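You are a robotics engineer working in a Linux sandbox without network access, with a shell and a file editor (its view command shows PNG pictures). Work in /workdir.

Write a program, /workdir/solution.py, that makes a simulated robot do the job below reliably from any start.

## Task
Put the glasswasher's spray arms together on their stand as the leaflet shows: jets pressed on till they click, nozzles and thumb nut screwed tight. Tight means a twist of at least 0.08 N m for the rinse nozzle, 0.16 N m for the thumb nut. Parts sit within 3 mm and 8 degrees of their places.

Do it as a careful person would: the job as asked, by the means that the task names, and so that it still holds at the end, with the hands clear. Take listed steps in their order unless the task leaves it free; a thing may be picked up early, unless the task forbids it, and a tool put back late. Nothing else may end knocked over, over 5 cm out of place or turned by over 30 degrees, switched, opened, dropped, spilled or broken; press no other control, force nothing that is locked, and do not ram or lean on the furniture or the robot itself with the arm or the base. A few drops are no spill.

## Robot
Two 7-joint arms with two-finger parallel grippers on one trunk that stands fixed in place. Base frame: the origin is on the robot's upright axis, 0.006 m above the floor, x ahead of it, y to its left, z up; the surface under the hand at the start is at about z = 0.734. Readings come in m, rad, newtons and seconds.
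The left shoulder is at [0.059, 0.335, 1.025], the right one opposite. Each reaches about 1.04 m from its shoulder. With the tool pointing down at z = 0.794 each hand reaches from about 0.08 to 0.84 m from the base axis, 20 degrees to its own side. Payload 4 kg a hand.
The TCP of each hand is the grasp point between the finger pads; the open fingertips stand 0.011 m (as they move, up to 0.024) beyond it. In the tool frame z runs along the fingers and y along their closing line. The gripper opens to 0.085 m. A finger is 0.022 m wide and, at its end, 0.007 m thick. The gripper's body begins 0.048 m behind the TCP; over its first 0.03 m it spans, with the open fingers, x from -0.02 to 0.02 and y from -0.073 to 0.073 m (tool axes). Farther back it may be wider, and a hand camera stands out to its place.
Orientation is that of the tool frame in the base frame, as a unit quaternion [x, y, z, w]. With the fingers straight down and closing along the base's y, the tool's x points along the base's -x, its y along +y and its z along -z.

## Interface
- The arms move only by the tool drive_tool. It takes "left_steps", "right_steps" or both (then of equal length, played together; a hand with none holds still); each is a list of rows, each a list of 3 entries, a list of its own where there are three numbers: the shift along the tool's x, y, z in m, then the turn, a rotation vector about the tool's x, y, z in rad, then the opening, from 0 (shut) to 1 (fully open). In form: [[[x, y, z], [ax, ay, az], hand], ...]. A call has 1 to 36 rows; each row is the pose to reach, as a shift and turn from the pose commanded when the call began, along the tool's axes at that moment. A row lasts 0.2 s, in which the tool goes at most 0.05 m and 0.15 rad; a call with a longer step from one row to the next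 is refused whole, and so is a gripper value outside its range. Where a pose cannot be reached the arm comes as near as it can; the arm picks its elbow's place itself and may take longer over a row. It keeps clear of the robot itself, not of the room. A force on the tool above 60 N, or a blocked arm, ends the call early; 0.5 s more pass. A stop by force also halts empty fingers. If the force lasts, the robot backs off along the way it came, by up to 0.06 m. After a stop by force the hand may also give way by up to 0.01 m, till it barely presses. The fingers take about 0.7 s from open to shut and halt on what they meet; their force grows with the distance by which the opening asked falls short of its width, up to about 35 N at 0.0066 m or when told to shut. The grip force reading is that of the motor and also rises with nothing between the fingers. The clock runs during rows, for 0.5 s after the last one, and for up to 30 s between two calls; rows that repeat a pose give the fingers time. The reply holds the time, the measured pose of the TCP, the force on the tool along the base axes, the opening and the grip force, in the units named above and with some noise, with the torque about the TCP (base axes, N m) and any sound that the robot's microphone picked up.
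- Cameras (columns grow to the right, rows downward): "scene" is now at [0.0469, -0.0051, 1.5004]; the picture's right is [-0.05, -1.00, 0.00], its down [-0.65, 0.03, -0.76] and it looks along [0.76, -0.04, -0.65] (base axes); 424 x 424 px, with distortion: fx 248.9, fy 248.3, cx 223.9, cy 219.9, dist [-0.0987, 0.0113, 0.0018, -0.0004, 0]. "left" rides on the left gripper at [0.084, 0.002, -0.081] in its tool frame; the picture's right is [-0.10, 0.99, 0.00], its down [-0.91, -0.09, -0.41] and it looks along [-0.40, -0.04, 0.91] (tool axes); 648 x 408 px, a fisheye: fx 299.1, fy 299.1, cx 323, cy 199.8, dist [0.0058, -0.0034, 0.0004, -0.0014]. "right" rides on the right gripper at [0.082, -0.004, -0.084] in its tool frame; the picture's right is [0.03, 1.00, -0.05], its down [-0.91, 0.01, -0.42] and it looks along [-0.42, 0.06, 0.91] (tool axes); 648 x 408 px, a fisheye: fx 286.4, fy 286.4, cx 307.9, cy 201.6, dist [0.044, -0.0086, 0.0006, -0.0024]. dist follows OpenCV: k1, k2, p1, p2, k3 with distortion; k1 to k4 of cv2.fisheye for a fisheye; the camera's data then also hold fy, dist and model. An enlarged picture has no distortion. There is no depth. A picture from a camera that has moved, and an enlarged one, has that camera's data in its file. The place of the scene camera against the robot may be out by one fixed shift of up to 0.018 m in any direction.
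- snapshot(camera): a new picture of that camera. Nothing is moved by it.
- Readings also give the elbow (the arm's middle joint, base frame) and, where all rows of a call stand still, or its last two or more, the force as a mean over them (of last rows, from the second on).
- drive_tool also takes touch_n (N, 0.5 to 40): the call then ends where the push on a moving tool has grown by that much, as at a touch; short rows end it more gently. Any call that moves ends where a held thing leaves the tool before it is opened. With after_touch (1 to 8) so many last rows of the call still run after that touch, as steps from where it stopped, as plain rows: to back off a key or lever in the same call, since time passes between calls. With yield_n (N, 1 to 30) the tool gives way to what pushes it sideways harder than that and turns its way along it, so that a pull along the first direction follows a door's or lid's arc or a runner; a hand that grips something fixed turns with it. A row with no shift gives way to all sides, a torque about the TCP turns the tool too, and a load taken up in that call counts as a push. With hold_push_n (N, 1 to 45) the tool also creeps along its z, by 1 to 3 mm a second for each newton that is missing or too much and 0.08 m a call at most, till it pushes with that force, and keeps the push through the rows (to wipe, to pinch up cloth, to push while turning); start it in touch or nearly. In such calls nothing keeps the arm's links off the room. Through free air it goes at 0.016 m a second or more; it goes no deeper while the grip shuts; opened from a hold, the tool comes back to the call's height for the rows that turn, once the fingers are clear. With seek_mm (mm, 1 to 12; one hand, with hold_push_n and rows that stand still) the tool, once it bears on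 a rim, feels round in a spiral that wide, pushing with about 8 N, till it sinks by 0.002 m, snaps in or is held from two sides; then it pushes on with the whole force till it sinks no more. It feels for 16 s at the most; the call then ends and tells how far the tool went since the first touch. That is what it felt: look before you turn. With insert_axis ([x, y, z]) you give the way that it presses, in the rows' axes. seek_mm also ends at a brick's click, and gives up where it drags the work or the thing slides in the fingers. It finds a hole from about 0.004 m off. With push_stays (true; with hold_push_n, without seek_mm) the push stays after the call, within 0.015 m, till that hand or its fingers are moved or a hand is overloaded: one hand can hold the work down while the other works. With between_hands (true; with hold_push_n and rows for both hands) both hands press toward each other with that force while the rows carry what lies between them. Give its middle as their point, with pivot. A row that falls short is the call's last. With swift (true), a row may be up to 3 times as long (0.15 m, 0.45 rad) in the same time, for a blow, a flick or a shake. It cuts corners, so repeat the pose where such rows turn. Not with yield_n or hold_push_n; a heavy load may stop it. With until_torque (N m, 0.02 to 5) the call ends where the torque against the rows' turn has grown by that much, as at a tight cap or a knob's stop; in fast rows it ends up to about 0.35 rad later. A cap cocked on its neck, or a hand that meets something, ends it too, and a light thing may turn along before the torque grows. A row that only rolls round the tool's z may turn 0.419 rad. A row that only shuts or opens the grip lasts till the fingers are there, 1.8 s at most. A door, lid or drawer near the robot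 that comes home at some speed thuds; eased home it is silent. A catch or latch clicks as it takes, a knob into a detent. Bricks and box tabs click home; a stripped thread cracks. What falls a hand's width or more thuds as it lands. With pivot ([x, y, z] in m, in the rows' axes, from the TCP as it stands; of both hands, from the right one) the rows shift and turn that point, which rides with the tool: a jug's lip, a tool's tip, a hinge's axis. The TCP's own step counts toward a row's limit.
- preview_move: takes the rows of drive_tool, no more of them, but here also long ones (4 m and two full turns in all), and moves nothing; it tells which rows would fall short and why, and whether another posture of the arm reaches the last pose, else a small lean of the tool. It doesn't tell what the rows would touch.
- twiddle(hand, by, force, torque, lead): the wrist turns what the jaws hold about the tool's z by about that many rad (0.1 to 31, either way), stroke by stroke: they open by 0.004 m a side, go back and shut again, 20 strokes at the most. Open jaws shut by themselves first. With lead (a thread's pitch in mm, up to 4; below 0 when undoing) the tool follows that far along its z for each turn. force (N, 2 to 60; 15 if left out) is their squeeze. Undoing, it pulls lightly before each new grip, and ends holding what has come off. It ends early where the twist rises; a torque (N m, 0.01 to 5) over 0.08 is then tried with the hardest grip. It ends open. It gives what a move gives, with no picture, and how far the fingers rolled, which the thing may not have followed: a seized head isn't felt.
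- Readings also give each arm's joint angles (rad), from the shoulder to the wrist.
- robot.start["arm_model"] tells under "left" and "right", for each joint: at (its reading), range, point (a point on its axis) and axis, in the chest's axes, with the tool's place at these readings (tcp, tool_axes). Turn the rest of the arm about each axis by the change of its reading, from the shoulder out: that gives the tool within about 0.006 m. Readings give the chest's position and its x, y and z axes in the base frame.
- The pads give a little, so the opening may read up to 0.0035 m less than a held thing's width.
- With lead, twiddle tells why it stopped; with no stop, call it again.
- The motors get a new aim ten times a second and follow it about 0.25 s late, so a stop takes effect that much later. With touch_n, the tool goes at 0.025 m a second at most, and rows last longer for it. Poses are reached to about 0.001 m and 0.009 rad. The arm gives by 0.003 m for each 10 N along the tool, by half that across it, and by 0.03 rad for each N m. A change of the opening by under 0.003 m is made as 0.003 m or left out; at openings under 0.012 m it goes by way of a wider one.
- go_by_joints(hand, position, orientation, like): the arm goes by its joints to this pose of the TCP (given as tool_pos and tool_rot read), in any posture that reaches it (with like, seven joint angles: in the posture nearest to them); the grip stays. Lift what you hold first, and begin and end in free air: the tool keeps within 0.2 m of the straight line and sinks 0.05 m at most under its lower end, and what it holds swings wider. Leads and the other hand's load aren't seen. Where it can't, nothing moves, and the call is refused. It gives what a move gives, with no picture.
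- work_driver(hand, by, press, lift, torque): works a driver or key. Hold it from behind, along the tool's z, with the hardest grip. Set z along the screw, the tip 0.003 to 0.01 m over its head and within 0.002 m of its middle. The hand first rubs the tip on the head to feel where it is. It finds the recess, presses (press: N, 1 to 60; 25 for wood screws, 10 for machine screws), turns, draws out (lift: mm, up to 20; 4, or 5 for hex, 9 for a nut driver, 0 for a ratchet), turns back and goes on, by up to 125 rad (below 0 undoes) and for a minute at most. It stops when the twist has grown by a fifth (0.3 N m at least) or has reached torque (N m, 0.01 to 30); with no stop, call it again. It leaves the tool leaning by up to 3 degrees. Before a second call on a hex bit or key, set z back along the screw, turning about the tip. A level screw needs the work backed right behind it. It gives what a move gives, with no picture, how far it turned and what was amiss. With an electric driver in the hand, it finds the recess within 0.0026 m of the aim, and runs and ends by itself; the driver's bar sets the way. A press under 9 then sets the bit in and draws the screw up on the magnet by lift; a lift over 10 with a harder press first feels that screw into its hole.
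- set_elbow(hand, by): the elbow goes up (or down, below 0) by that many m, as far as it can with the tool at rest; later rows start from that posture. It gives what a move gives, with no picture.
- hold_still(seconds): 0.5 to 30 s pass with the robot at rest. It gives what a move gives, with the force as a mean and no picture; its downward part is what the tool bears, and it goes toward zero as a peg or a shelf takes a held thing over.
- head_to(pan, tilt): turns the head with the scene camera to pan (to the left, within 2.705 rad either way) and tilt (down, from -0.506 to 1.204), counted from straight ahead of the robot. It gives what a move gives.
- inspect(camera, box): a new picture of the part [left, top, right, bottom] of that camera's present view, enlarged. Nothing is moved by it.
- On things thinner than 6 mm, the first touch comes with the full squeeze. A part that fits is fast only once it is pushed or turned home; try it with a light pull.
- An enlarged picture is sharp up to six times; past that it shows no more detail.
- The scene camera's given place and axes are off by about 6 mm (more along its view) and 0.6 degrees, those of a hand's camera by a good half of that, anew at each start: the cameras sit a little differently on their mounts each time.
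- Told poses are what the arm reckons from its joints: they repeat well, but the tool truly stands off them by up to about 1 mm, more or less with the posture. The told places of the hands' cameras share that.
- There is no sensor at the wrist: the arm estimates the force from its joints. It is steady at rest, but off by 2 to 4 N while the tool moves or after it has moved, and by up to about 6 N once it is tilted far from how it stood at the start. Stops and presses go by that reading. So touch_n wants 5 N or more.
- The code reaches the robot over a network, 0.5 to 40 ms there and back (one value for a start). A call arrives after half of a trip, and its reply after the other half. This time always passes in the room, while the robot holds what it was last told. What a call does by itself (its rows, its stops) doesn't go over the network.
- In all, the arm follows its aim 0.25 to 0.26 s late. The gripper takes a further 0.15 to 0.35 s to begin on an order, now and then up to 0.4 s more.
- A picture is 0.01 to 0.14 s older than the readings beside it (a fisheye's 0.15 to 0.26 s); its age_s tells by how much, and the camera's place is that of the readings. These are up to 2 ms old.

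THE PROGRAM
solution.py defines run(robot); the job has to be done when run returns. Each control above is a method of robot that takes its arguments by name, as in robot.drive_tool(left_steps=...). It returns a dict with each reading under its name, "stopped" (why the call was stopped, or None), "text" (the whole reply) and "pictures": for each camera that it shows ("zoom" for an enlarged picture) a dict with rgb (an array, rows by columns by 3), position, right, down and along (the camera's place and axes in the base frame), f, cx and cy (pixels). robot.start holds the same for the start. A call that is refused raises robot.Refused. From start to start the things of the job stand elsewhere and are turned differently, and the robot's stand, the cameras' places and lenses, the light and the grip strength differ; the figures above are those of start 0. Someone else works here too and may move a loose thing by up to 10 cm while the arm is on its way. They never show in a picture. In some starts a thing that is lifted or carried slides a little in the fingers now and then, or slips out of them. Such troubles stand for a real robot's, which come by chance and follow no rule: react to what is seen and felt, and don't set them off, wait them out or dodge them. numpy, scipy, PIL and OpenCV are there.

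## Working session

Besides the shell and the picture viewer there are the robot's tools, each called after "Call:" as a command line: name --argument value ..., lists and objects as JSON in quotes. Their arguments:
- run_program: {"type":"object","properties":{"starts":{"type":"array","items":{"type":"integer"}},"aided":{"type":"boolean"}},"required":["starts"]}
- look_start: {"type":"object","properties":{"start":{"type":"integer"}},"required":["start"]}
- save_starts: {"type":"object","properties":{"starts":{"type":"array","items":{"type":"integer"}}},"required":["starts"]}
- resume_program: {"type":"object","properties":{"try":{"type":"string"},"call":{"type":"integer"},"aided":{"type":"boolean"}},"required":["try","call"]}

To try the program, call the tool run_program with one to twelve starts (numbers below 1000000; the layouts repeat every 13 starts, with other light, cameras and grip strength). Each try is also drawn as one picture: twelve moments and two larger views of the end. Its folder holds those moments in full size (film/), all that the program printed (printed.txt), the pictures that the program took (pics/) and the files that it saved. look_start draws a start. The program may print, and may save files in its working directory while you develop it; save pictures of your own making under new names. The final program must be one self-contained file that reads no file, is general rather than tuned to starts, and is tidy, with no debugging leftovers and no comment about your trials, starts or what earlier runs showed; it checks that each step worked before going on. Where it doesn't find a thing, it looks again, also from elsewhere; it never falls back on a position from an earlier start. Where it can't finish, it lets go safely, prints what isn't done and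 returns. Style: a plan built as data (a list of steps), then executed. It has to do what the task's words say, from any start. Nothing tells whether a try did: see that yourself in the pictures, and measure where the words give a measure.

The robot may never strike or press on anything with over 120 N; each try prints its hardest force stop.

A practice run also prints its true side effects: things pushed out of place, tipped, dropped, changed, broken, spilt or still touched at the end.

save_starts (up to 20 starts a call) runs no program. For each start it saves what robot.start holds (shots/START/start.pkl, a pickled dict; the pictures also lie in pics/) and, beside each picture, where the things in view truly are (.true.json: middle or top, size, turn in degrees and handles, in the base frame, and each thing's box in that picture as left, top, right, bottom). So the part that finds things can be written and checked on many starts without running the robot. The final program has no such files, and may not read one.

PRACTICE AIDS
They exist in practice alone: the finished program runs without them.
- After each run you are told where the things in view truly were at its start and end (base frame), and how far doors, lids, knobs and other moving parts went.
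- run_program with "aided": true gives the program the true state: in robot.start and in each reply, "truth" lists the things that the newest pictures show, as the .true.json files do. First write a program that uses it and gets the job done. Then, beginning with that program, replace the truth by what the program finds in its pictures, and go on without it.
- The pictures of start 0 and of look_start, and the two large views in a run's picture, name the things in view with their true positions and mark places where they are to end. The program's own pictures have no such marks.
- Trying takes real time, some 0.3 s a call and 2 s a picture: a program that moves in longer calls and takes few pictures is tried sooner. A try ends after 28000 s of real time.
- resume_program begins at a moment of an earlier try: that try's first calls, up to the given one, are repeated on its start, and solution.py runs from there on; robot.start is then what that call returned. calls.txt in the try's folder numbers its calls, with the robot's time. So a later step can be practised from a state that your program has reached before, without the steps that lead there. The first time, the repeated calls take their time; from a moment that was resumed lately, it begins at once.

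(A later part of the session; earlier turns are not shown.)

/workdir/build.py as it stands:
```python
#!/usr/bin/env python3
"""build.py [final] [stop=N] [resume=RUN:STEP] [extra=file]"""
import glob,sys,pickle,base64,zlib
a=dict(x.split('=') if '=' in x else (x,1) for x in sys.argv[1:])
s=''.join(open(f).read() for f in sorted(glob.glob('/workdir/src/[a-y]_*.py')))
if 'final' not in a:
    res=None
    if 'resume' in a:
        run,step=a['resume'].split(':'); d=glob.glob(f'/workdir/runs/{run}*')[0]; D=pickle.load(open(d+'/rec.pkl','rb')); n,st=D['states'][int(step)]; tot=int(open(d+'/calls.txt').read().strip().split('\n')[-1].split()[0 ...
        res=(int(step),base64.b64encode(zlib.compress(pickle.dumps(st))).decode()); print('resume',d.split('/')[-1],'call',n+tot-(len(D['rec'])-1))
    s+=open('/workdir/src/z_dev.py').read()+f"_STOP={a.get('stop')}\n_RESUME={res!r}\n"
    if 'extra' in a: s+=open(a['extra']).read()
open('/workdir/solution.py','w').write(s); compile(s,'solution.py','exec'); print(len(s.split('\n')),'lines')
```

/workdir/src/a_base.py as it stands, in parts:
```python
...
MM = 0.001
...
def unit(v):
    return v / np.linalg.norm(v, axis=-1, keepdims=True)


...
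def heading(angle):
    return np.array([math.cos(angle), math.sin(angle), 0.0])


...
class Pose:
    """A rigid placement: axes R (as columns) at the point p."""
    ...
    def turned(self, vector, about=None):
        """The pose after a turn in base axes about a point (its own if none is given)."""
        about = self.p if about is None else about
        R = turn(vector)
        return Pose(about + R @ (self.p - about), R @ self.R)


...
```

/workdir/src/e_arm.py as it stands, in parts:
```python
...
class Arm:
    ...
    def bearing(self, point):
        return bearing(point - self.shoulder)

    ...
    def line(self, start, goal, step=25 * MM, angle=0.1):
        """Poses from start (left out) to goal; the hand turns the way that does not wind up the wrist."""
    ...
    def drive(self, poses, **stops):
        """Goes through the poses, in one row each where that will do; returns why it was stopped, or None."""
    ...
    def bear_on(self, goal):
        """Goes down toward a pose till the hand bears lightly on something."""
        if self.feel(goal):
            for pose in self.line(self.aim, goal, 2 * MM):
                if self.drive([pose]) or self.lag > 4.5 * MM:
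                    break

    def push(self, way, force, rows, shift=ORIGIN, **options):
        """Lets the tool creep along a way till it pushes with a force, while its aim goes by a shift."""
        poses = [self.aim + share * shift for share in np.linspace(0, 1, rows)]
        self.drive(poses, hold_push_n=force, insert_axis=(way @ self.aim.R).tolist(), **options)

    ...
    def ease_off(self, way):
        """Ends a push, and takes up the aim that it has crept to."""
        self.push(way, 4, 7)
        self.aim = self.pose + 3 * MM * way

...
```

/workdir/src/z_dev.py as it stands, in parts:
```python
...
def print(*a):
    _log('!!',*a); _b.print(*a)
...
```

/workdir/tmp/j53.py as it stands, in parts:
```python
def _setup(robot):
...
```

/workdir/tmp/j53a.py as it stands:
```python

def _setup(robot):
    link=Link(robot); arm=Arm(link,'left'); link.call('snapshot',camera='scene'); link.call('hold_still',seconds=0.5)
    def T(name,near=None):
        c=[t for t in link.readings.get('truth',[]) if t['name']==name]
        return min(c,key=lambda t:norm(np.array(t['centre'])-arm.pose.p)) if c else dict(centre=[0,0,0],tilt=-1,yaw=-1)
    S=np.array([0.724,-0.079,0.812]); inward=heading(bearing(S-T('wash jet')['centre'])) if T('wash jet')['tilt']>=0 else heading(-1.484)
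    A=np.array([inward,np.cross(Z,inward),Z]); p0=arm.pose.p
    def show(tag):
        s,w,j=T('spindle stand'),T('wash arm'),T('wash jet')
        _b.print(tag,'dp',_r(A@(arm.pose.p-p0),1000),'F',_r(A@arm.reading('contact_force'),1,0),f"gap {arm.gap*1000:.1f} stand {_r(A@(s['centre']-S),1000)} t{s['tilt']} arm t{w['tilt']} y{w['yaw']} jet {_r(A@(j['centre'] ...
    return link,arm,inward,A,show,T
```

Call:
resume_program --try "044_start53" --call 273 --aided true

```text
start 53: the program ran to its end; ended at 497 s after 24 calls; force stops 0; side effects: spray jet is still touched; picture: runs/047_start53/film.png
truly, at the start (base frame, m): spindle stand middle [0.724, -0.079, 0.812], turned -85.0 degrees; bearing bush middle [0.556, -0.307, 0.759], turned 52.0 degrees; wash arm middle [0.679, 0.3, 0.765], turned 169.0 degrees; spacer sleeve middle [0.727, -0.329, 0.767], turned -76.0 degrees; rinse arm middle [0.694, -0.472, 0.763], turned -172.0 degrees; bearing bush middle [0.554, -0.382, 0.759], turned -163.0 degrees; wash jet middle [0.763, 0.207, 0.761], turned -121.0 degrees; wash jet middle [0.671, -0.36, 0.761], turned -62.0 degrees; wash jet middle [0.648, 0.17, 0.761], turned 170.0 degrees; wash jet middle [0.758, 0.141, 0.761], turned 121.0 degrees; rinse nozzle middle [0.658, -0.294, 0.762], turned -162.0 degrees; rinse nozzle middle [0.633, 0.232, 0.762], turned -63.0 degrees; thumb nut middle [0.717, -0.388, 0.762], turned -127.0 degrees; parts tray middle [0.68, -0.388, 0.756], turned -84.0 degrees; parts tray middle [0.694, 0.234, 0.756], turned -94.0 degrees
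truly, at the end (base frame, m): spindle stand middle [0.723, -0.079, 0.812], turned -85.0 degrees; bearing bush middle [0.556, -0.307, 0.759], turned 52.0 degrees; wash arm middle [0.723, -0.079, 0.794], turned 87.0 degrees; spacer sleeve middle [0.727, -0.329, 0.767], turned -76.0 degrees; rinse arm middle [0.694, -0.472, 0.763], turned -172.0 degrees; bearing bush middle [0.724, -0.08, 0.775], turned -179.0 degrees; wash jet middle [0.727, -0.019, 0.805], turned -139.0 degrees; wash jet middle [0.717, -0.189, 0.813], turned -96.0 degrees; wash jet middle [0.72, -0.139, 0.811], turned 152.0 degrees; wash jet middle [0.73, 0.032, 0.804], turned 127.0 degrees; rinse nozzle middle [0.658, -0.294, 0.762], turned -162.0 degrees; rinse nozzle middle [0.633, 0.232, 0.762], turned -63.0 degrees; thumb nut middle [0.717, -0.388, 0.762], turned -127.0 degrees; parts tray middle [0.694, 0.234, 0.756], turned -94.0 degrees; glasswasher arm set leaflet middle [1.011, -0.298, 0.882], turned -78.0 degrees; parts tray middle [0.68, -0.388, 0.756], turned -84.0 degrees
(0.06, 13) dp [0.1 0.8 -1.8] F [-1 -2 11] gap 0.0 stand [0.0 0.0 0.0] t0 arm t4 y92.0 jet [-2.5 -1.7 -34.7] t4  
(0.06, 18) dp [0.5 2.1 -2.7] F [-3 -2 17] gap 0.0 stand [0.0 0.0 0.0] t0 arm t4 y91.0 jet [-2.5 -0.7 -35.7] t6  
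(0.06, 21) dp [0.6 2.9 -3.5] F [-4 -1 20] gap 0.0 stand [0.0 0.0 0.0] t0 arm t5 y91.0 jet [-2.3 1.2 -36.7] t7  
(0.06, 24) dp [0.0 3.8 -3.9] F [-4 -1 23] gap 0.0 stand [0.0 0.0 0.0] t0 arm t5 y90.0 jet [-2.3 2.2 -36.7] t7  
(0.06, 27) dp [0.2 4.1 -4.2] F [-5 -1 26] gap 0.0 stand [0.0 0.0 0.0] t0 arm t5 y90.0 jet [-2.3 2.2 -36.7] t7  
eased dp [-0.2 0.0 -0.7] F [-1 2 5] gap 0.0 stand [0.0 0.0 0.0] t0 arm t4 y92.0 jet [-2.6 -2.7 -33.7] t7  
(0.2, 13) dp [0.1 1.2 -1.7] F [-2 1 10] gap 0.0 stand [0.0 0.0 0.0] t0 arm t4 y92.0 jet [-2.5 -1.7 -35.7] t4  
(0.2, 22) dp [0.6 3.6 -3.3] F [-5 -1 21] gap 0.0 stand [0.0 0.0 0.0] t0 arm t4 y90.0 jet [-2.3 1.2 -36.7] t6  
(0.2, 26) dp [0.7 4.7 -3.5] F [-7 -1 25] gap 0.0 stand [0.0 0.0 0.0] t0 arm t5 y90.0 jet [-2.3 2.2 -36.7] t6  
(0.2, 30) dp [0.9 6.0 -4.0] F [-8 -2 29] gap 0.0 stand [0.0 0.0 0.0] t0 arm t5 y89.0 jet [-2.2 3.2 -36.7] t4  
(0.2, 33) dp [0.9 6.6 -4.1] F [-9 -2 31] gap 0.0 stand [0.0 0.0 0.0] t0 arm t5 y89.0 jet [-2.1 4.2 -37.7] t4  
(0.2, 36) dp [0.6 7.7 -4.8] F [-11 -3 33] gap 0.0 stand [-0.1 -1.0 1.0] t1 arm t6 y88.0 jet [-2.1 5.2 -37.7] t4  
eased dp [-0.2 -0.2 -0.5] F [-1 0 5] gap 0.0 stand [0.0 0.0 0.0] t0 arm t4 y92.0 jet [-2.6 -2.7 -33.7] t7  
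(0.3, 13) dp [0.5 1.6 -1.7] F [-3 -0 13] gap 0.0 stand [0.0 0.0 0.0] t0 arm t4 y92.0 jet [-2.5 -1.7 -34.7] t4  
(0.3, 22) dp [0.8 3.4 -2.9] F [-6 -2 19] gap 0.0 stand [0.0 0.0 0.0] t0 arm t4 y91.0 jet [-2.3 1.2 -35.7] t6  
(0.3, 30) dp [1.4 5.3 -3.7] F [-9 -2 27] gap 0.0 stand [0.0 0.0 0.0] t0 arm t5 y90.0 jet [-2.2 3.2 -36.7] t4  
(0.3, 34) dp [1.3 6.7 -4.0] F [-11 -2 31] gap 0.0 stand [0.0 0.0 0.0] t0 arm t5 y89.0 jet [-2.1 4.2 -36.7] t4  
(0.3, 38) dp [1.3 8.4 -4.3] F [-13 -2 36] gap 0.0 stand [-0.1 -1.0 0.0] t0 arm t5 y88.0 jet [-2.0 6.2 -37.7] t4  
(0.3, 41) dp [1.3 9.7 -4.9] F [-14 -2 38] gap 0.0 stand [-0.1 -1.0 1.0] t1 arm t5 y87.0 jet [-1.9 7.2 -37.7] t4  
(0.3, 44) dp [1.0 12.4 -0.2] F [2 -1 9] gap 0.0 stand [-0.1 -1.0 0.0] t0 arm t3 y86.0 jet [-1.8 10.2 -33.7] t3  stopped in row 4 (left hand): the arm was blocked; the commanded pose is now the measured one
eased dp [0.6 10.9 0.9] F [3 0 6] gap 0.0 stand [-0.1 -1.0 0.0] t0 arm t3 y87.0 jet [-1.8 9.2 -32.7] t6
```

```bash
cd /workdir; cat tmp/j53a.py - > tmp/j53.py <<'EOF'
def run(robot):
    link,arm,inward,A,show,T=_setup(robot); arm.opening=0; down=arm.pose; arm.aim=arm.pose+-4.5*MM*Z
    _b.print(T('wash jet')); way=unit(0.3*inward-Z); c=np.array(T('wash jet')['centre'])
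    for name,up,ang in (('relift',20,0),('twist',3,0.3)):
        pose=down.turned(ang*Z,c)
        arm.drive(arm.line(arm.aim,down+up*MM*Z,3*MM)); show(name)
        arm.drive(arm.line(arm.aim,pose+up*MM*Z,3*MM)+[pose+up*MM*Z]*3)
        arm.bear_on(pose+-10*MM*Z); show('down')
        for f in (13,18,22,26,30):
            arm.push(way,f,4); show(f)
            if link.clicks: break
        arm.ease_off(way)
        if link.clicks: break
        arm.drive([arm.aim+-4*MM*Z,arm.aim+-8*MM*Z,arm.aim+-12*MM*Z],touch_n=5)
EOF
./build.py extra=tmp/j53.py
```

```text
2446 lines
```

Call:
resume_program --try "044_start53" --call 248 --aided true

```text
start 53: the program ran to its end; ended at 465 s after 31 calls; force stops 0; side effects: spray jet is still touched; picture: runs/048_start53/film.png
truly, at the start (base frame, m): spindle stand middle [0.724, -0.079, 0.812], turned -85.0 degrees; bearing bush middle [0.556, -0.307, 0.759], turned 52.0 degrees; wash arm middle [0.679, 0.3, 0.765], turned 169.0 degrees; spacer sleeve middle [0.727, -0.329, 0.767], turned -76.0 degrees; rinse arm middle [0.694, -0.472, 0.763], turned -172.0 degrees; bearing bush middle [0.554, -0.382, 0.759], turned -163.0 degrees; wash jet middle [0.763, 0.207, 0.761], turned -121.0 degrees; wash jet middle [0.671, -0.36, 0.761], turned -62.0 degrees; wash jet middle [0.648, 0.17, 0.761], turned 170.0 degrees; wash jet middle [0.758, 0.141, 0.761], turned 121.0 degrees; rinse nozzle middle [0.658, -0.294, 0.762], turned -162.0 degrees; rinse nozzle middle [0.633, 0.232, 0.762], turned -63.0 degrees; thumb nut middle [0.717, -0.388, 0.762], turned -127.0 degrees; parts tray middle [0.68, -0.388, 0.756], turned -84.0 degrees; parts tray middle [0.694, 0.234, 0.756], turned -94.0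 degrees
truly, at the end (base frame, m): spindle stand middle [0.724, -0.079, 0.812], turned -85.0 degrees; bearing bush middle [0.556, -0.307, 0.759], turned 52.0 degrees; wash arm middle [0.724, -0.079, 0.795], turned 93.0 degrees; spacer sleeve middle [0.727, -0.329, 0.767], turned -76.0 degrees; rinse arm middle [0.694, -0.472, 0.763], turned -172.0 degrees; bearing bush middle [0.724, -0.079, 0.775], turned -177.0 degrees; wash jet middle [0.72, -0.018, 0.805], turned -132.0 degrees; wash jet middle [0.73, -0.189, 0.814], turned -89.0 degrees; wash jet middle [0.727, -0.138, 0.812], turned 159.0 degrees; wash jet middle [0.716, 0.033, 0.803], turned 144.0 degrees; rinse nozzle middle [0.658, -0.294, 0.762], turned -162.0 degrees; rinse nozzle middle [0.633, 0.232, 0.762], turned -63.0 degrees; thumb nut middle [0.717, -0.388, 0.762], turned -127.0 degrees; parts tray middle [0.694, 0.234, 0.756], turned -94.0 degrees; parts tray middle [0.68, -0.388, 0.756], turned -84.0 degrees; glasswasher arm set leaflet middle [1.011, -0.298, 0.882], turned -78.0 degrees
{'name': 'wash jet', 'centre': [0.716, 0.032, 0.802], 'size': [0.017, 0.017, 0.017], 'yaw': 127.0, 'tilt': 4, 'foot_top_z': [0.793, 0.811]}
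relift dp [-0.0 -0.5 19.8] F [1 -0 0] gap 16.4 stand [0.0 0.0 0.0] t0 arm t0 y94.0 jet [2.6 3.0 -1.2] t3  
down dp [0.3 0.9 -0.4] F [-1 -2 8] gap 16.4 stand [0.0 0.0 0.0] t0 arm t4 y93.0 jet [2.8 5.0 -21.2] t4  
13 dp [0.4 2.6 -1.0] F [-3 -2 12] gap 16.4 stand [0.0 0.0 0.0] t0 arm t4 y92.0 jet [2.8 6.0 -22.2] t4  
18 dp [0.5 4.3 -1.5] F [-5 -2 17] gap 16.4 stand [0.0 0.0 0.0] t0 arm t4 y91.0 jet [3.0 8.0 -22.2] t4  
22 dp [0.6 5.8 -1.9] F [-7 -2 20] gap 16.4 stand [0.0 0.0 0.0] t0 arm t5 y90.0 jet [3.1 10.0 -23.2] t4  
26 dp [0.8 6.8 -2.4] F [-8 -2 24] gap 16.4 stand [0.0 0.0 0.0] t0 arm t5 y90.0 jet [3.2 11.0 -23.2] t4  
30 dp [1.0 7.0 -6.4] F [-9 -1 25] gap 16.4 stand [0.0 0.0 0.0] t0 arm t5 y90.0 jet [3.2 11.0 -23.2] t4  
twist dp [0.3 -1.7 1.3] F [1 -0 -1] gap 16.4 stand [0.0 0.0 0.0] t0 arm t1 y95.0 jet [2.5 1.0 -16.2] t4  
down dp [1.0 -0.1 -4.5] F [1 -1 8] gap 16.4 stand [0.0 0.0 0.0] t0 arm t4 y94.0 jet [1.7 4.1 -21.2] t4  
13 dp [1.3 1.7 -5.2] F [0 -1 13] gap 16.4 stand [0.0 0.0 0.0] t0 arm t4 y93.0 jet [1.8 5.1 -22.2] t4  
18 dp [1.9 3.1 -5.5] F [-2 -1 16] gap 16.4 stand [0.0 0.0 0.0] t0 arm t4 y92.0 jet [2.9 7.0 -22.2] t4  
22 dp [1.7 4.3 -6.0] F [-5 -1 21] gap 16.4 stand [0.0 0.0 0.0] t0 arm t5 y91.0 jet [3.0 8.0 -23.2] t4  
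26 dp [1.9 5.3 -6.2] F [-6 -1 24] gap 16.4 stand [0.0 0.0 0.0] t0 arm t5 y91.0 jet [3.1 9.0 -23.2] t4  
30 dp [2.0 6.3 -6.8] F [-8 -3 29] gap 16.4 stand [0.0 0.0 0.0] t0 arm t5 y90.0 jet [3.1 10.0 -23.2] t4
```

```bash
cd /workdir; cat tmp/j53a.py - > tmp/j53.py <<'EOF'
def run(robot):
    link,arm,inward,A,show,T=_setup(robot); arm.opening=0; S=np.array([0.724,-0.079,0.812]); p=arm.pose+-4*MM*Z; c=np.array(T('wash jet')['centre'])
    arm.drive([p,p]); arm.drive([p+(Pose(c).turned(a*Z,S).p-c) for a in np.r_[np.linspace(0,0.7,30),.7,.7]]); show('swung')
    inward=heading(bearing(S-T('wash jet')['centre'])); A[:]=[inward,np.cross(Z,inward),Z]; way=unit(0.06*inward-Z)
    for f,n in ((13,4),(22,4),(30,4),(34,4),(38,4),(41,4),(43,4),(45,4),(45,10)):
        arm.push(way,f,n); show(f)
        if link.clicks: break
    arm.ease_off(way); show('eased')
    if not link.clicks:
        arm.drive([arm.aim]*30,hold_push_n=45); show('long')
        arm.ease_off(way); show('eased')
EOF
./build.py extra=tmp/j53.py
```

```text
2443 lines
```

Call:
resume_program --try "044_start53" --call 273 --aided true

```text
start 53: the program ran to its end; ended at 481 s after 9 calls; force stops 0; side effects: spray jet is still touched; picture: runs/049_start53/film.png
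truly, at the start (base frame, m): spindle stand middle [0.724, -0.079, 0.812], turned -85.0 degrees; bearing bush middle [0.556, -0.307, 0.759], turned 52.0 degrees; wash arm middle [0.679, 0.3, 0.765], turned 169.0 degrees; spacer sleeve middle [0.727, -0.329, 0.767], turned -76.0 degrees; rinse arm middle [0.694, -0.472, 0.763], turned -172.0 degrees; bearing bush middle [0.554, -0.382, 0.759], turned -163.0 degrees; wash jet middle [0.763, 0.207, 0.761], turned -121.0 degrees; wash jet middle [0.671, -0.36, 0.761], turned -62.0 degrees; wash jet middle [0.648, 0.17, 0.761], turned 170.0 degrees; wash jet middle [0.758, 0.141, 0.761], turned 121.0 degrees; rinse nozzle middle [0.658, -0.294, 0.762], turned -162.0 degrees; rinse nozzle middle [0.633, 0.232, 0.762], turned -63.0 degrees; thumb nut middle [0.717, -0.388, 0.762], turned -127.0 degrees; parts tray middle [0.68, -0.388, 0.756], turned -84.0 degrees; parts tray middle [0.694, 0.234, 0.756], turned -94.0 degrees
truly, at the end (base frame, m): spindle stand middle [0.724, -0.079, 0.812], turned -85.0 degrees; bearing bush middle [0.556, -0.307, 0.759], turned 52.0 degrees; wash arm middle [0.724, -0.079, 0.794], turned 133.0 degrees; spacer sleeve middle [0.727, -0.329, 0.767], turned -76.0 degrees; rinse arm middle [0.694, -0.472, 0.763], turned -172.0 degrees; bearing bush middle [0.723, -0.079, 0.775], turned -156.0 degrees; wash jet middle [0.682, -0.035, 0.805], turned -92.0 degrees; wash jet middle [0.799, -0.16, 0.814], turned -50.0 degrees; wash jet middle [0.764, -0.122, 0.811], turned -161.0 degrees; wash jet middle [0.647, 0.002, 0.802], turned 129.0 degrees; rinse nozzle middle [0.658, -0.294, 0.762], turned -162.0 degrees; rinse nozzle middle [0.633, 0.232, 0.762], turned -63.0 degrees; thumb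 nut middle [0.717, -0.388, 0.762], turned -127.0 degrees; parts tray middle [0.694, 0.234, 0.756], turned -94.0 degrees; parts tray middle [0.68, -0.388, 0.756], turned -84.0 degrees
swung dp [24.6 -71.3 -0.7] F [-4 1 7] gap 0.0 stand [0.0 0.0 0.0] t0 arm t3 y132.0 jet [22.0 -74.4 -34.7] t4  
13 dp [-26.2 -70.6 -1.5] F [-4 3 13] gap 0.0 stand [0.0 0.0 0.0] t0 arm t4 y132.0 jet [-29.4 -70.8 -34.7] t4  
22 dp [-25.5 -69.5 -3.1] F [-8 4 20] gap 0.0 stand [0.0 0.0 0.0] t0 arm t4 y131.0 jet [-29.4 -69.4 -36.7] t4  
30 dp [-25.9 -68.1 -4.8] F [-11 4 28] gap 0.0 stand [0.0 0.0 0.0] t0 arm t5 y131.0 jet [-29.5 -68.0 -37.7] t3 snap 
eased dp [-25.7 -72.0 -1.0] F [-2 0 4] gap 0.0 stand [0.0 0.0 0.0] t0 arm t3 y133.0 jet [-30.0 -73.0 -34.7] t3
```

```bash
cd /workdir; cat tmp/j53a.py - > tmp/j53.py <<'EOF'
def run(robot):
    link,arm,inward,A,show,T=_setup(robot); arm.opening=0; S=np.array([0.724,-0.079,0.812]); p=arm.pose+-4*MM*Z; c=np.array(T('wash jet')['centre'])
    arm.drive([p,p]); arm.drive([p+(Pose(c).turned(a*Z,S).p-c) for a in np.r_[np.linspace(0,0.7,30),.7,.7]]); show('swung')
    inward=heading(bearing(S-T('wash jet')['centre'])); A[:]=[inward,np.cross(Z,inward),Z]
    for k in (0.45,0.3,0.06):
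        way=unit(k*inward-Z)
        for f in (13,22,26,30,34,38):
            arm.push(way,f,4); show((k,f))
            if link.clicks: break
        arm.ease_off(way); show('eased')
        if link.clicks: break
EOF
./build.py extra=tmp/j53.py
```

```text
2443 lines
```

Call:
resume_program --try "044_start53" --call 273 --aided true

```text
start 53: the program ran to its end; ended at 505 s after 26 calls; force stops 0; side effects: spray stand is still touched; picture: runs/050_start53/film.png
truly, at the start (base frame, m): spindle stand middle [0.724, -0.079, 0.812], turned -85.0 degrees; bearing bush middle [0.556, -0.307, 0.759], turned 52.0 degrees; wash arm middle [0.679, 0.3, 0.765], turned 169.0 degrees; spacer sleeve middle [0.727, -0.329, 0.767], turned -76.0 degrees; rinse arm middle [0.694, -0.472, 0.763], turned -172.0 degrees; bearing bush middle [0.554, -0.382, 0.759], turned -163.0 degrees; wash jet middle [0.763, 0.207, 0.761], turned -121.0 degrees; wash jet middle [0.671, -0.36, 0.761], turned -62.0 degrees; wash jet middle [0.648, 0.17, 0.761], turned 170.0 degrees; wash jet middle [0.758, 0.141, 0.761], turned 121.0 degrees; rinse nozzle middle [0.658, -0.294, 0.762], turned -162.0 degrees; rinse nozzle middle [0.633, 0.232, 0.762], turned -63.0 degrees; thumb nut middle [0.717, -0.388, 0.762], turned -127.0 degrees; parts tray middle [0.68, -0.388, 0.756], turned -84.0 degrees; parts tray middle [0.694, 0.234, 0.756], turned -94.0 degrees
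truly, at the end (base frame, m): spindle stand middle [0.724, -0.079, 0.812], turned -85.0 degrees; bearing bush middle [0.556, -0.307, 0.759], turned 52.0 degrees; wash arm middle [0.724, -0.079, 0.794], turned 79.0 degrees; spacer sleeve middle [0.727, -0.329, 0.767], turned -76.0 degrees; rinse arm middle [0.694, -0.472, 0.763], turned -172.0 degrees; bearing bush middle [0.724, -0.079, 0.775], turned -170.0 degrees; wash jet middle [0.736, -0.021, 0.807], turned -147.0 degrees; wash jet middle [0.702, -0.188, 0.807], turned -104.0 degrees; wash jet middle [0.712, -0.138, 0.807], turned 144.0 degrees; wash jet middle [0.599, 0.003, 0.757], turned 137.0 degrees; rinse nozzle middle [0.658, -0.294, 0.762], turned -162.0 degrees; rinse nozzle middle [0.633, 0.232, 0.762], turned -63.0 degrees; thumb nut middle [0.717, -0.388, 0.762], turned -127.0 degrees; parts tray middle [0.694, 0.234, 0.756], turned -94.0 degrees; parts tray middle [0.68, -0.388, 0.756], turned -84.0 degrees; glasswasher arm set leaflet middle [1.011, -0.298, 0.882], turned -78.0 degrees
 -70.8 -1.3] F [-6 3 11] gap 0.0 stand [0.0 0.0 0.0] t0 arm t4 y132.0 jet [-30.0 -71.5 -34.7] t3  
(0.45, 22) dp [-23.3 -69.5 -2.2] F [-9 3 17] gap 0.0 stand [0.0 0.0 0.0] t0 arm t4 y132.0 jet [-29.4 -69.4 -35.7] t4  
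(0.45, 26) dp [-22.0 -68.6 -3.2] F [-11 4 23] gap 0.0 stand [0.0 0.0 0.0] t0 arm t5 y131.0 jet [-29.5 -68.0 -36.7] t5  
(0.45, 30) dp [-20.3 -68.1 -3.4] F [-12 4 26] gap 0.0 stand [0.0 0.0 0.0] t0 arm t5 y130.0 jet [-28.8 -67.3 -36.7] t6  
(0.45, 34) dp [-18.2 -68.0 -3.8] F [-12 3 29] gap 0.0 stand [0.0 0.0 0.0] t0 arm t5 y130.0 jet [-28.8 -67.3 -36.7] t9  
(0.45, 38) dp [-13.9 -67.8 -4.6] F [-11 3 32] gap 0.0 stand [0.0 0.0 0.0] t0 arm t5 y130.0 jet [-28.1 -66.5 -36.7] t13  
eased dp [-19.1 -73.5 -0.9] F [4 -0 10] gap 0.0 stand [0.0 0.0 0.0] t0 arm t4 y130.0 jet [-29.5 -68.0 -33.7] t19  
(0.3, 13) dp [-19.0 -72.5 -2.4] F [3 -1 13] gap 0.0 stand [0.0 0.0 0.0] t0 arm t4 y129.0 jet [-30.3 -65.9 -35.7] t9  
(0.3, 22) dp [-17.3 -71.1 -3.8] F [-3 -1 21] gap 0.0 stand [0.0 0.0 0.0] t0 arm t5 y129.0 jet [-28.9 -64.4 -35.7] t9  
(0.3, 26) dp [-16.6 -70.1 -4.5] F [-4 -1 25] gap 0.0 stand [0.0 0.0 0.0] t0 arm t5 y128.0 jet [-29.0 -63.0 -35.7] t10  
(0.3, 30) dp [-16.0 -69.2 -4.8] F [-6 -1 29] gap 0.0 stand [0.0 0.0 0.0] t0 arm t5 y127.0 jet [-28.3 -62.3 -35.7] t13  
(0.3, 34) dp [-17.2 -73.5 -33.2] F [-1 -0 -3] gap 0.0 stand [0.0 0.0 0.0] t0 arm t0 y79.0 jet [-63.4 -106.1 -77.7] t88  
(0.3, 38) dp [-11.2 -72.8 -50.0] F [-5 -0 8] gap 0.0 stand [0.0 0.0 0.0] t0 arm t0 y79.0 jet [-63.4 -107.5 -79.7] t90  
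eased dp [-11.2 -72.8 -50.0] F [-2 -0 4] gap 0.0 stand [0.0 0.0 0.0] t0 arm t0 y79.0 jet [-63.4 -107.5 -79.7] t90  
(0.06, 13) dp [-11.2 -72.7 -50.0] F [-8 -1 13] gap 0.0 stand [0.0 0.0 0.0] t0 arm t0 y79.0 jet [-63.4 -107.5 -79.7] t90  
(0.06, 22) dp [-11.2 -72.7 -50.1] F [-12 -3 21] gap 0.0 stand [0.0 0.0 0.0] t0 arm t0 y79.0 jet [-63.4 -107.5 -79.7] t90  
(0.06, 26) dp [-11.2 -72.7 -50.1] F [-14 -3 25] gap 0.0 stand [0.0 0.0 0.0] t0 arm t0 y79.0 jet [-63.4 -107.5 -79.7] t90  
(0.06, 30) dp [-11.2 -72.7 -50.1] F [-17 -3 29] gap 0.0 stand [0.0 0.0 0.0] t0 arm t0 y79.0 jet [-63.4 -107.5 -79.7] t90  
(0.06, 34) dp [-11.1 -72.7 -50.1] F [-20 -4 34] gap 0.0 stand [0.0 0.0 0.0] t0 arm t0 y79.0 jet [-63.4 -107.5 -79.7] t90  
(0.06, 38) dp [-11.1 -72.7 -50.1] F [-22 -5 36] gap 0.0 stand [0.0 0.0 0.0] t0 arm t0 y79.0 jet [-63.4 -107.5 -79.7] t90  
eased dp [-11.0 -72.8 -50.0] F [-2 0 4] gap 0.0 stand [0.0 0.0 0.0] t0 arm t0 y79.0 jet [-63.4 -107.5 -79.7] t90
```

```bash
cd /workdir; sed -n 60,218p src/d_vision.py; grep -n "push_pose\|PAD_HALF" src/*.py | cut -c1-170; sed -n 70,126p src/z_dev.py | cut -c1-220
```

```text
    def pixels_per_metre(self, point):
        across = unit(np.cross(point - self.pose.p, self.pose.R[:, 1]))
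        return float(norm(self.pixels(point + MM * across) - self.pixels(point))) / MM

    def shows(self, points):
        local = (points - self.pose.p) @ self.pose.R
        pixels = self.lens.pixels(local)
        framed = ((pixels > 3) & (pixels < self.lens.size - 4)).all(axis=1) & (local[:, 2] > 0.53 * norm(local))
        return framed & ~self.blind.hides(points, self.pose.p)

    def trace(self, shape, pose):
        """The shape's edges in the picture: points, pixels, pixel normals, pixel motion per metre."""
        points, tangents = shape.outline(pose.inverse @ self.pose.p)
        points, tangents = pose @ points, tangents @ pose.R.T
        shown = self.shows(points)
        points, tangents = points[shown], tangents[shown]
        pixels, motion = self.motion(points)
        along = unit(np.einsum('nij,nj->ni', motion, tangents) + 1e-9)
        return points, pixels, along[:, ::-1] * [1, -1], motion

    def share_shown(self, shape, pose):
        return self.shows(pose @ shape.outline(pose.inverse @ self.pose.p)[0]).mean()

    def face(self, shape, pose):
        points = pose @ shape.face(pose.inverse @ self.pose.p)
        return points[self.shows(points)]

    def motion(self, points):
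        pixels = self.pixels(points)
        return pixels, np.stack([self.pixels(points + 1e-5 * axis) - pixels for axis in (X, Y, Z)], axis=2) / 1e-5

    def edge_field(self, blur):
        """Edge direction as a doubled-angle vector, of length one where the edge is clear."""
        blur = max(1, round(blur))
        if blur not in self.maps:
            xx, yy, xy = ((a * b).sum(axis=2) for a, b in ((self.dx, self.dx), (self.dy, self.dy), (self.dx, self.dy)))
            field = np.dstack([xx - yy, 2 * xy]) / (xx + yy + (3 * self.grain) ** 2)[..., None]
            self.maps[blur] = cv2.GaussianBlur(field, (0, 0), blur) * math.hypot(1, blur / 2)
        return self.maps[blur]

    def nearest_edges(self, pixels, normals, spread):
        """For each pixel, the offset along its normal of the likeliest edge, and how likely it is."""
        reach = int(2.5 * spread) + 4
        steps = np.arange(-reach, reach + 1.0)
        tangents = normals[:, ::-1] * [1, -1]
        line = pixels[:, None] + steps[:, None] * normals[:, None]
        dx, dy = (sum(sample(d, line + t * tangents[:, None]) for t in (-1.5, 0, 1.5)) / 3 for d in (self.dx, self.dy))
        across = norm(dx * normals[:, None, :1] + dy * normals[:, None, 1:])
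        aligned = across ** 2 / ((dx ** 2 + dy ** 2).sum(axis=2) + 1e-9)
        before, here, after = across[:, 2:-4], across[:, 3:-3], across[:, 4:-2]
        peak = (here >= before) & (here > after)
        offset = steps[3:-3] + peak * (before - after) / np.minimum(2 * (before - 2 * here + after), -1e-6)
        sharp = (here - np.minimum(across[:, :-6], across[:, 6:])).clip(min=0) ** 2
        clear = peak * sharp / (sharp + (2 * self.grain) ** 2) * aligned[:, 3:-3] ** 6
        likely = clear * np.exp(-0.5 * (offset / spread) ** 2)
        best = (np.arange(len(pixels)), (likely * here ** 0.15).argmax(axis=1))
        return offset[best], likely[best]

    def colour(self, name):
        """How well each pixel goes with a colour, from 0 to 1. The palest pixels tell the camera's cast."""
        if name not in self.maps:
            r, g, b = np.moveaxis(np.log(self.rgb + 6), 2, 0)
            grey = ramp(np.maximum(abs(r - g), abs(g - b)), 0.45, 0.28)
            light = g - np.median(g)
            cast = np.median((g - r)[g >= np.percentile(g, 80)])
            self.maps[name] = {
                'green': lambda: ramp(g - r - cast, 0.12, 0.24) * ramp(g - b, -0.24, -0.12),
                'blue': lambda: ramp(b - r, 0.1, 0.25) * ramp(b - g, 0.02, 0.14),
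                'yellow': lambda: ramp(r - b, 0.2, 0.42) * ramp(r - g, 0.45, 0.3) * ramp(r - g, -0.3, -0.15),
                'brass': lambda: ramp(r - b, 0.1, 0.38) * ramp(r - g, -0.15, 0.0),
                'white': lambda: grey * ramp(light, -0.6, -0.2),
                'steel': lambda: grey * ramp(light, -1.2, -0.7),
                'black': lambda: grey * ramp(g, math.log(145), math.log(95)),
            }[name]().astype(np.float32)
        return self.maps[name]


def match(views, shape, pose, colour=None):
    """The share of the shape's edges that the pictures bear out, less if its face has not the colour."""
    edges, paint = [], []
    for view in views:
        points, pixels, normals, _ = view.trace(shape, pose)
        if len(points):
            spread = max(0.9, 0.35 * MM * view.pixels_per_metre(points.mean(axis=0)))
            edges.extend(view.nearest_edges(pixels, normals, spread)[1])
        points = view.face(shape, pose) if colour else []
        if len(points):
            paint.extend(sample(view.colour(colour), view.pixels(points)[None])[0])
    return float(sum(edges) / max(len(edges), 24) * (0.3 + 0.7 * np.mean(paint) if paint else 1))


def fit(views, shape, pose, slack, spreads=(1.2, 0.6, 0.3)):
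    """Pulls a pose on to the pictures' edges.

    slack: how far it is expected to be out along and about its own axes.
    spreads: how far off, in mm, edges are looked for in each round.
    """
    slack = np.maximum(np.asarray(slack, float), 1e-7)
    start, change = pose, np.zeros(6)
    for spread in np.repeat(spreads, 3):
        weight, pull = np.diag(slack ** -2), -change / slack ** 2
        for view in views:
            points, pixels, normals, motion = view.trace(shape, pose)
            if len(points) < 8:
                continue
            density = view.pixels_per_metre(points.mean(axis=0))
            offset, likely = view.nearest_edges(pixels, normals, max(0.9, spread * MM * density))
            rate = np.einsum('ni,nij->nj', normals, motion)
            rate = np.c_[rate @ start.R, np.cross(points - pose.p, rate) @ start.R]
            trust = likely * min(1, 60 / len(points)) / max(0.5, 0.6 * spread * MM * density) ** 2
            weight += rate.T @ (rate * trust[:, None])
            pull += rate.T @ (offset * trust)
        change += np.linalg.solve(weight, pull)
        pose = start @ Pose(change[:3], turn(change[3:]))
    return pose


def sweep(view, shape, pose, shifts, step, colour=None):
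    """Rough scores of a shape at many shifts of one pose."""
    points, pixels, normals, motion = view.trace(shape, pose)
    if len(points) < 8:
        return np.zeros(len(shifts))
    some = np.unique(np.linspace(0, len(points) - 1, 90).astype(int))
    pixels, normals, motion = pixels[some], normals[some], motion[some]
    field = view.edge_field(0.5 * step * view.pixels_per_metre(points.mean(axis=0)))
    found = sample(field, pixels + (motion @ shifts.T).transpose(2, 0, 1))
    wanted = np.c_[normals[:, 0] ** 2 - normals[:, 1] ** 2, 2 * normals[:, 0] * normals[:, 1]]
    scores = found.reshape(len(shifts), -1) @ wanted.ravel() / max(len(some), 30)
    if colour:
        pixels, motion = view.motion(view.face(shape, pose))
        if len(pixels):
            paint = sample(view.colour(colour), pixels + (motion @ shifts.T).transpose(2, 0, 1))
            scores *= 0.2 + 0.8 * paint.mean(axis=1)
    return scores


def search(views, shape, poses, shifts, step, slack, colour=None, keep=4, apart=0.0):
    """The best fits among all shifts of the poses, begun that far apart, as (score, pose), best first."""
    rough = []
    for pose in poses:
        scores = sum(sweep(view, shape, pose, shifts, step, colour) for view in views)
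        for _ in range(3 if len(poses) > keep else keep):
            best = scores.argmax()
            rough.append((scores[best], pose + shifts[best]))
            scores[norm(shifts - shifts[best]) < max(apart, 2.5 * step)] = -1
    probe = shape.edges[::max(1, len(shape.edges) // 7), 0]
    starts = []
    for _, pose in ranked(rough, best_first=True):
        if all(norm(pose @ probe - other @ probe).max() > max(apart, 2.4 * step) for other in starts):
            starts.append(pose)
        if len(starts) == keep:
            break
    found = []
    for pose in starts:
        pose = fit(views, shape, pose, slack, (0.8 * step / MM, 0.6, 0.3))
        found.append((match(views, shape, pose, colour), pose))
    return ranked(found, best_first=True)


src/c_kit.py:57:FULL_GAP, PAD_HALF, FINGER_LINK = 85 * MM, 11 * MM, 57.2 * MM
src/c_kit.py:87:    tip = np.array([8 * MM * math.sin(lean), 0, lowest + PAD_HALF * abs(math.sin(lean))])
src/c_kit.py:91:def push_pose(lean, lowest):
src/g_moves.py:307:                pose = upright(spot, arm.bearing(spot) + twist) @ push_pose(lean, 4 * MM)
src/h_job.py:446:            arm, hold, _ = self.choose_stance(jet, lambda lean: push_pose(lean, jet.kind.height + 4 * MM), 0, 0)
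_after(Bench,'track',lambda s,r,*a:f'{_r(s.stand.pose.p,1000)} {np.degrees(s.stand.pose.yaw):.1f} '+'; '.join((f'rel {np.degrees(wrap(t.local.yaw,np.pi)):.1f} ' if t.parent else '')+_vs(t) for t in s.fitted.values() if n
_after(Bench,'find_stand',lambda s,r,*a:r and _vs(s.stand))
_after(Bench,'sight',lambda s,r,t,p,*a:f'{_r(r,1000)} moved {_r(r-p,1000)}')
_after(Bench,'heights_on',lambda s,r,seat,*a:_r(r,1000)+(_vs(s.fitted[seat.name]) if seat.name in s.fitted else ''))
_after(Mover,'calibrate',lambda s,r,arm,name,*a:f'{arm.side} {name} {_r(arm.mount.R@arm.mount_error.p,1000)} {_r(np.degrees(turn_vector(arm.mount_error.R)),1,2)} size {s.bench.size*1000:.4f} table {s.bench.table:.4f}')
_after(Mover,'choose_grasp',lambda s,r,*a:_gs(r))
_after(Job,'outline_tray',lambda s,r,arm,i:f'{_r(s.bench.trays[i].mean(0),1000,0)} {_r(norm(np.diff(s.bench.trays[i],axis=0))[:2],1000,0)}')
_after(Mover,'choose_stance',lambda s,r,*a:f'{r[0].side} lean {math.acos(min(1,-r[1].R[2,2])):.2f} swing {r[2]:.1f}')
def _py(thing):
    c=[t for t in _D['fresh'] if t['name']==_NAMES[thing.kind.name]]
    return c and (lambda t:f"{_r(t['centre'],1000)} yaw {t['yaw']} tilt {t['tilt']}")(min(c,key=lambda t:norm(np.array(t['centre'])-thing.middle)))
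_after(Job,'stroke',lambda s,r,arm,p,*a:f'{_py(p)} | {_py(p.parent)} q3 {arm.reading("joint angles")[2]:.2f}')
def _tw(s,r,arm,p,axis,*a):
    a,b=[e for _,_,e in _D['rec'][-3:-1]]; d=lambda k:np.array(a[arm.side+k])-b[arm.side+k]
    return f'{r:.2f} dT {d("_ft_torque")[2]:.2f} dF {np.cross(d("_contact_force"),axis-s.bench.stand.pose.p)[2]:.2f} grip {a[arm.side+"_gripper_force"]} {_py(p)} | {_py(p.parent)}'
_after(Job,'try_twist',_tw)
_after(Job,'offer',lambda s,r,arm,seat,yaw,aside:f'{seat.name} aside {_r(aside,1000)} depth {(r[1]-arm.held.pose.p[2])*1000:.1f} foot {arm.held.pose.p[2]*1000:.1f} lag {arm.lag*1000:.1f} {_py(arm.held)}')
def _hf(s,r,way):
    a,b=[np.array(e[s.side+'_tool_pos']) for _,_,e in _D['rec'][-3:-1]]; return f'{r} {(b-a)@way*1000:.1f} {_py(s.held)}'
_after(Arm,'held_from',_hf)
_after(Arm,'unwind',lambda s,r:s.angles)
_after(Job,'press',lambda s,r,arm,*a:f'{r} {_py(s.bench.stand)}')
_after(Mover,'choose_pair',lambda s,r,*a:[(x.side,_r(p.p,1000,0),round(math.asin(p.R[2,0]),2)) for x,p in r])
_after(Mover,'pull_free',lambda s,r,p:_vs(p))
def _state(job):
    b=job.bench; P=lambda p:p and (p.p,p.R)
    names={id(t):n for n,t in b.fitted.items()}
    return dict(arms=[(P(a.mount_error),a.calibrated,a.opening,a.parked,a.rest,a.joint_points,a.joint_axes,P(a.rest_pose),P(a.mount)) for a in job.arms],ahead=job.ahead,
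        bench=(b.table,b.size,b.measured,b.trays,None),loose=[(t.kind.name,P(t.pose)) for t in b.loose],
        fitted=[(n,t.kind.name,P(t.local),names.get(id(t.parent)),t.fast) for n,t in b.fitted.items()])
def _restore(job,s):
    b=job.bench; Q=lambda p:p and Pose(*p); job.ahead=s['ahead']
    for a,v in zip(job.arms,s['arms']):
        a.mount_error,a.calibrated,a.opening,a.parked,a.rest,a.joint_points,a.joint_axes,a.rest_pose,a.mount=Q(v[0]),*v[1:7],Q(v[7]),Q(v[8])
    b.table,b.size,b.measured,b.trays,p=s['bench']; b.kit=make_kit(b.size)
    if b.trays: job.mark_area(b.trays)
    b.loose=[Thing(b.kit[k],Q(p)) for k,p in s['loose']]
    seats={x.name:x for st in PLAN for x in st.arguments if isinstance(x,Seat)}
    for n,k,p,par,*fast in s['fitted']:
        t=b.fitted[n]=Thing(b.kit[k],Q(p)); t.parent=b.fitted.get(par); t.seat=seats.get(n); t.fast=fast[0]; t.seated=True
_carry=carry_out
def carry_out(job,step):
    i=(PLAN+[WITHDRAW]).index(step)
    if _RESUME and i<_RESUME[0]: return True
    if _RESUME and i==_RESUME[0]: _restore(job,_pk.loads(_zl.decompress(_b64.b64decode(_RESUME[1]))))
    if _STOP is not None and i>=_STOP: raise KeyboardInterrupt
    _D['job']=job; _D.setdefault('states',{})[i]=(_D['n'],_state(job))
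    _log(f'== {i} {step.words}  (call {_D["n"]}, t {_D["t"]:.0f}, cpu {_tm.process_time():.0f}, wall {_tm.time()-_D["t0"]:.0f})')
    return _carry(job,step)
_run=run
def run(robot,save=True):
    _D['log']=_D['log'] or open('log.txt','w'); _D['t0']=_tm.time()
    try: _run(_Rec(robot))
    except KeyboardInterrupt: pass
    except Exception: _log(_tb.format_exc()[-700:]); _b.print('CRASH')
    _log(f'== end (call {_D["n"]}, t {_D["t"]:.0f}, cpu {_tm.process_time():.0f}, wall {_tm.time()-_D["t0"]:.0f})')
    if save: _pk.dump(dict(rec=_D['rec'],states=_D.get('states'),resume=_RESUME),open('rec.pkl','wb'))
```

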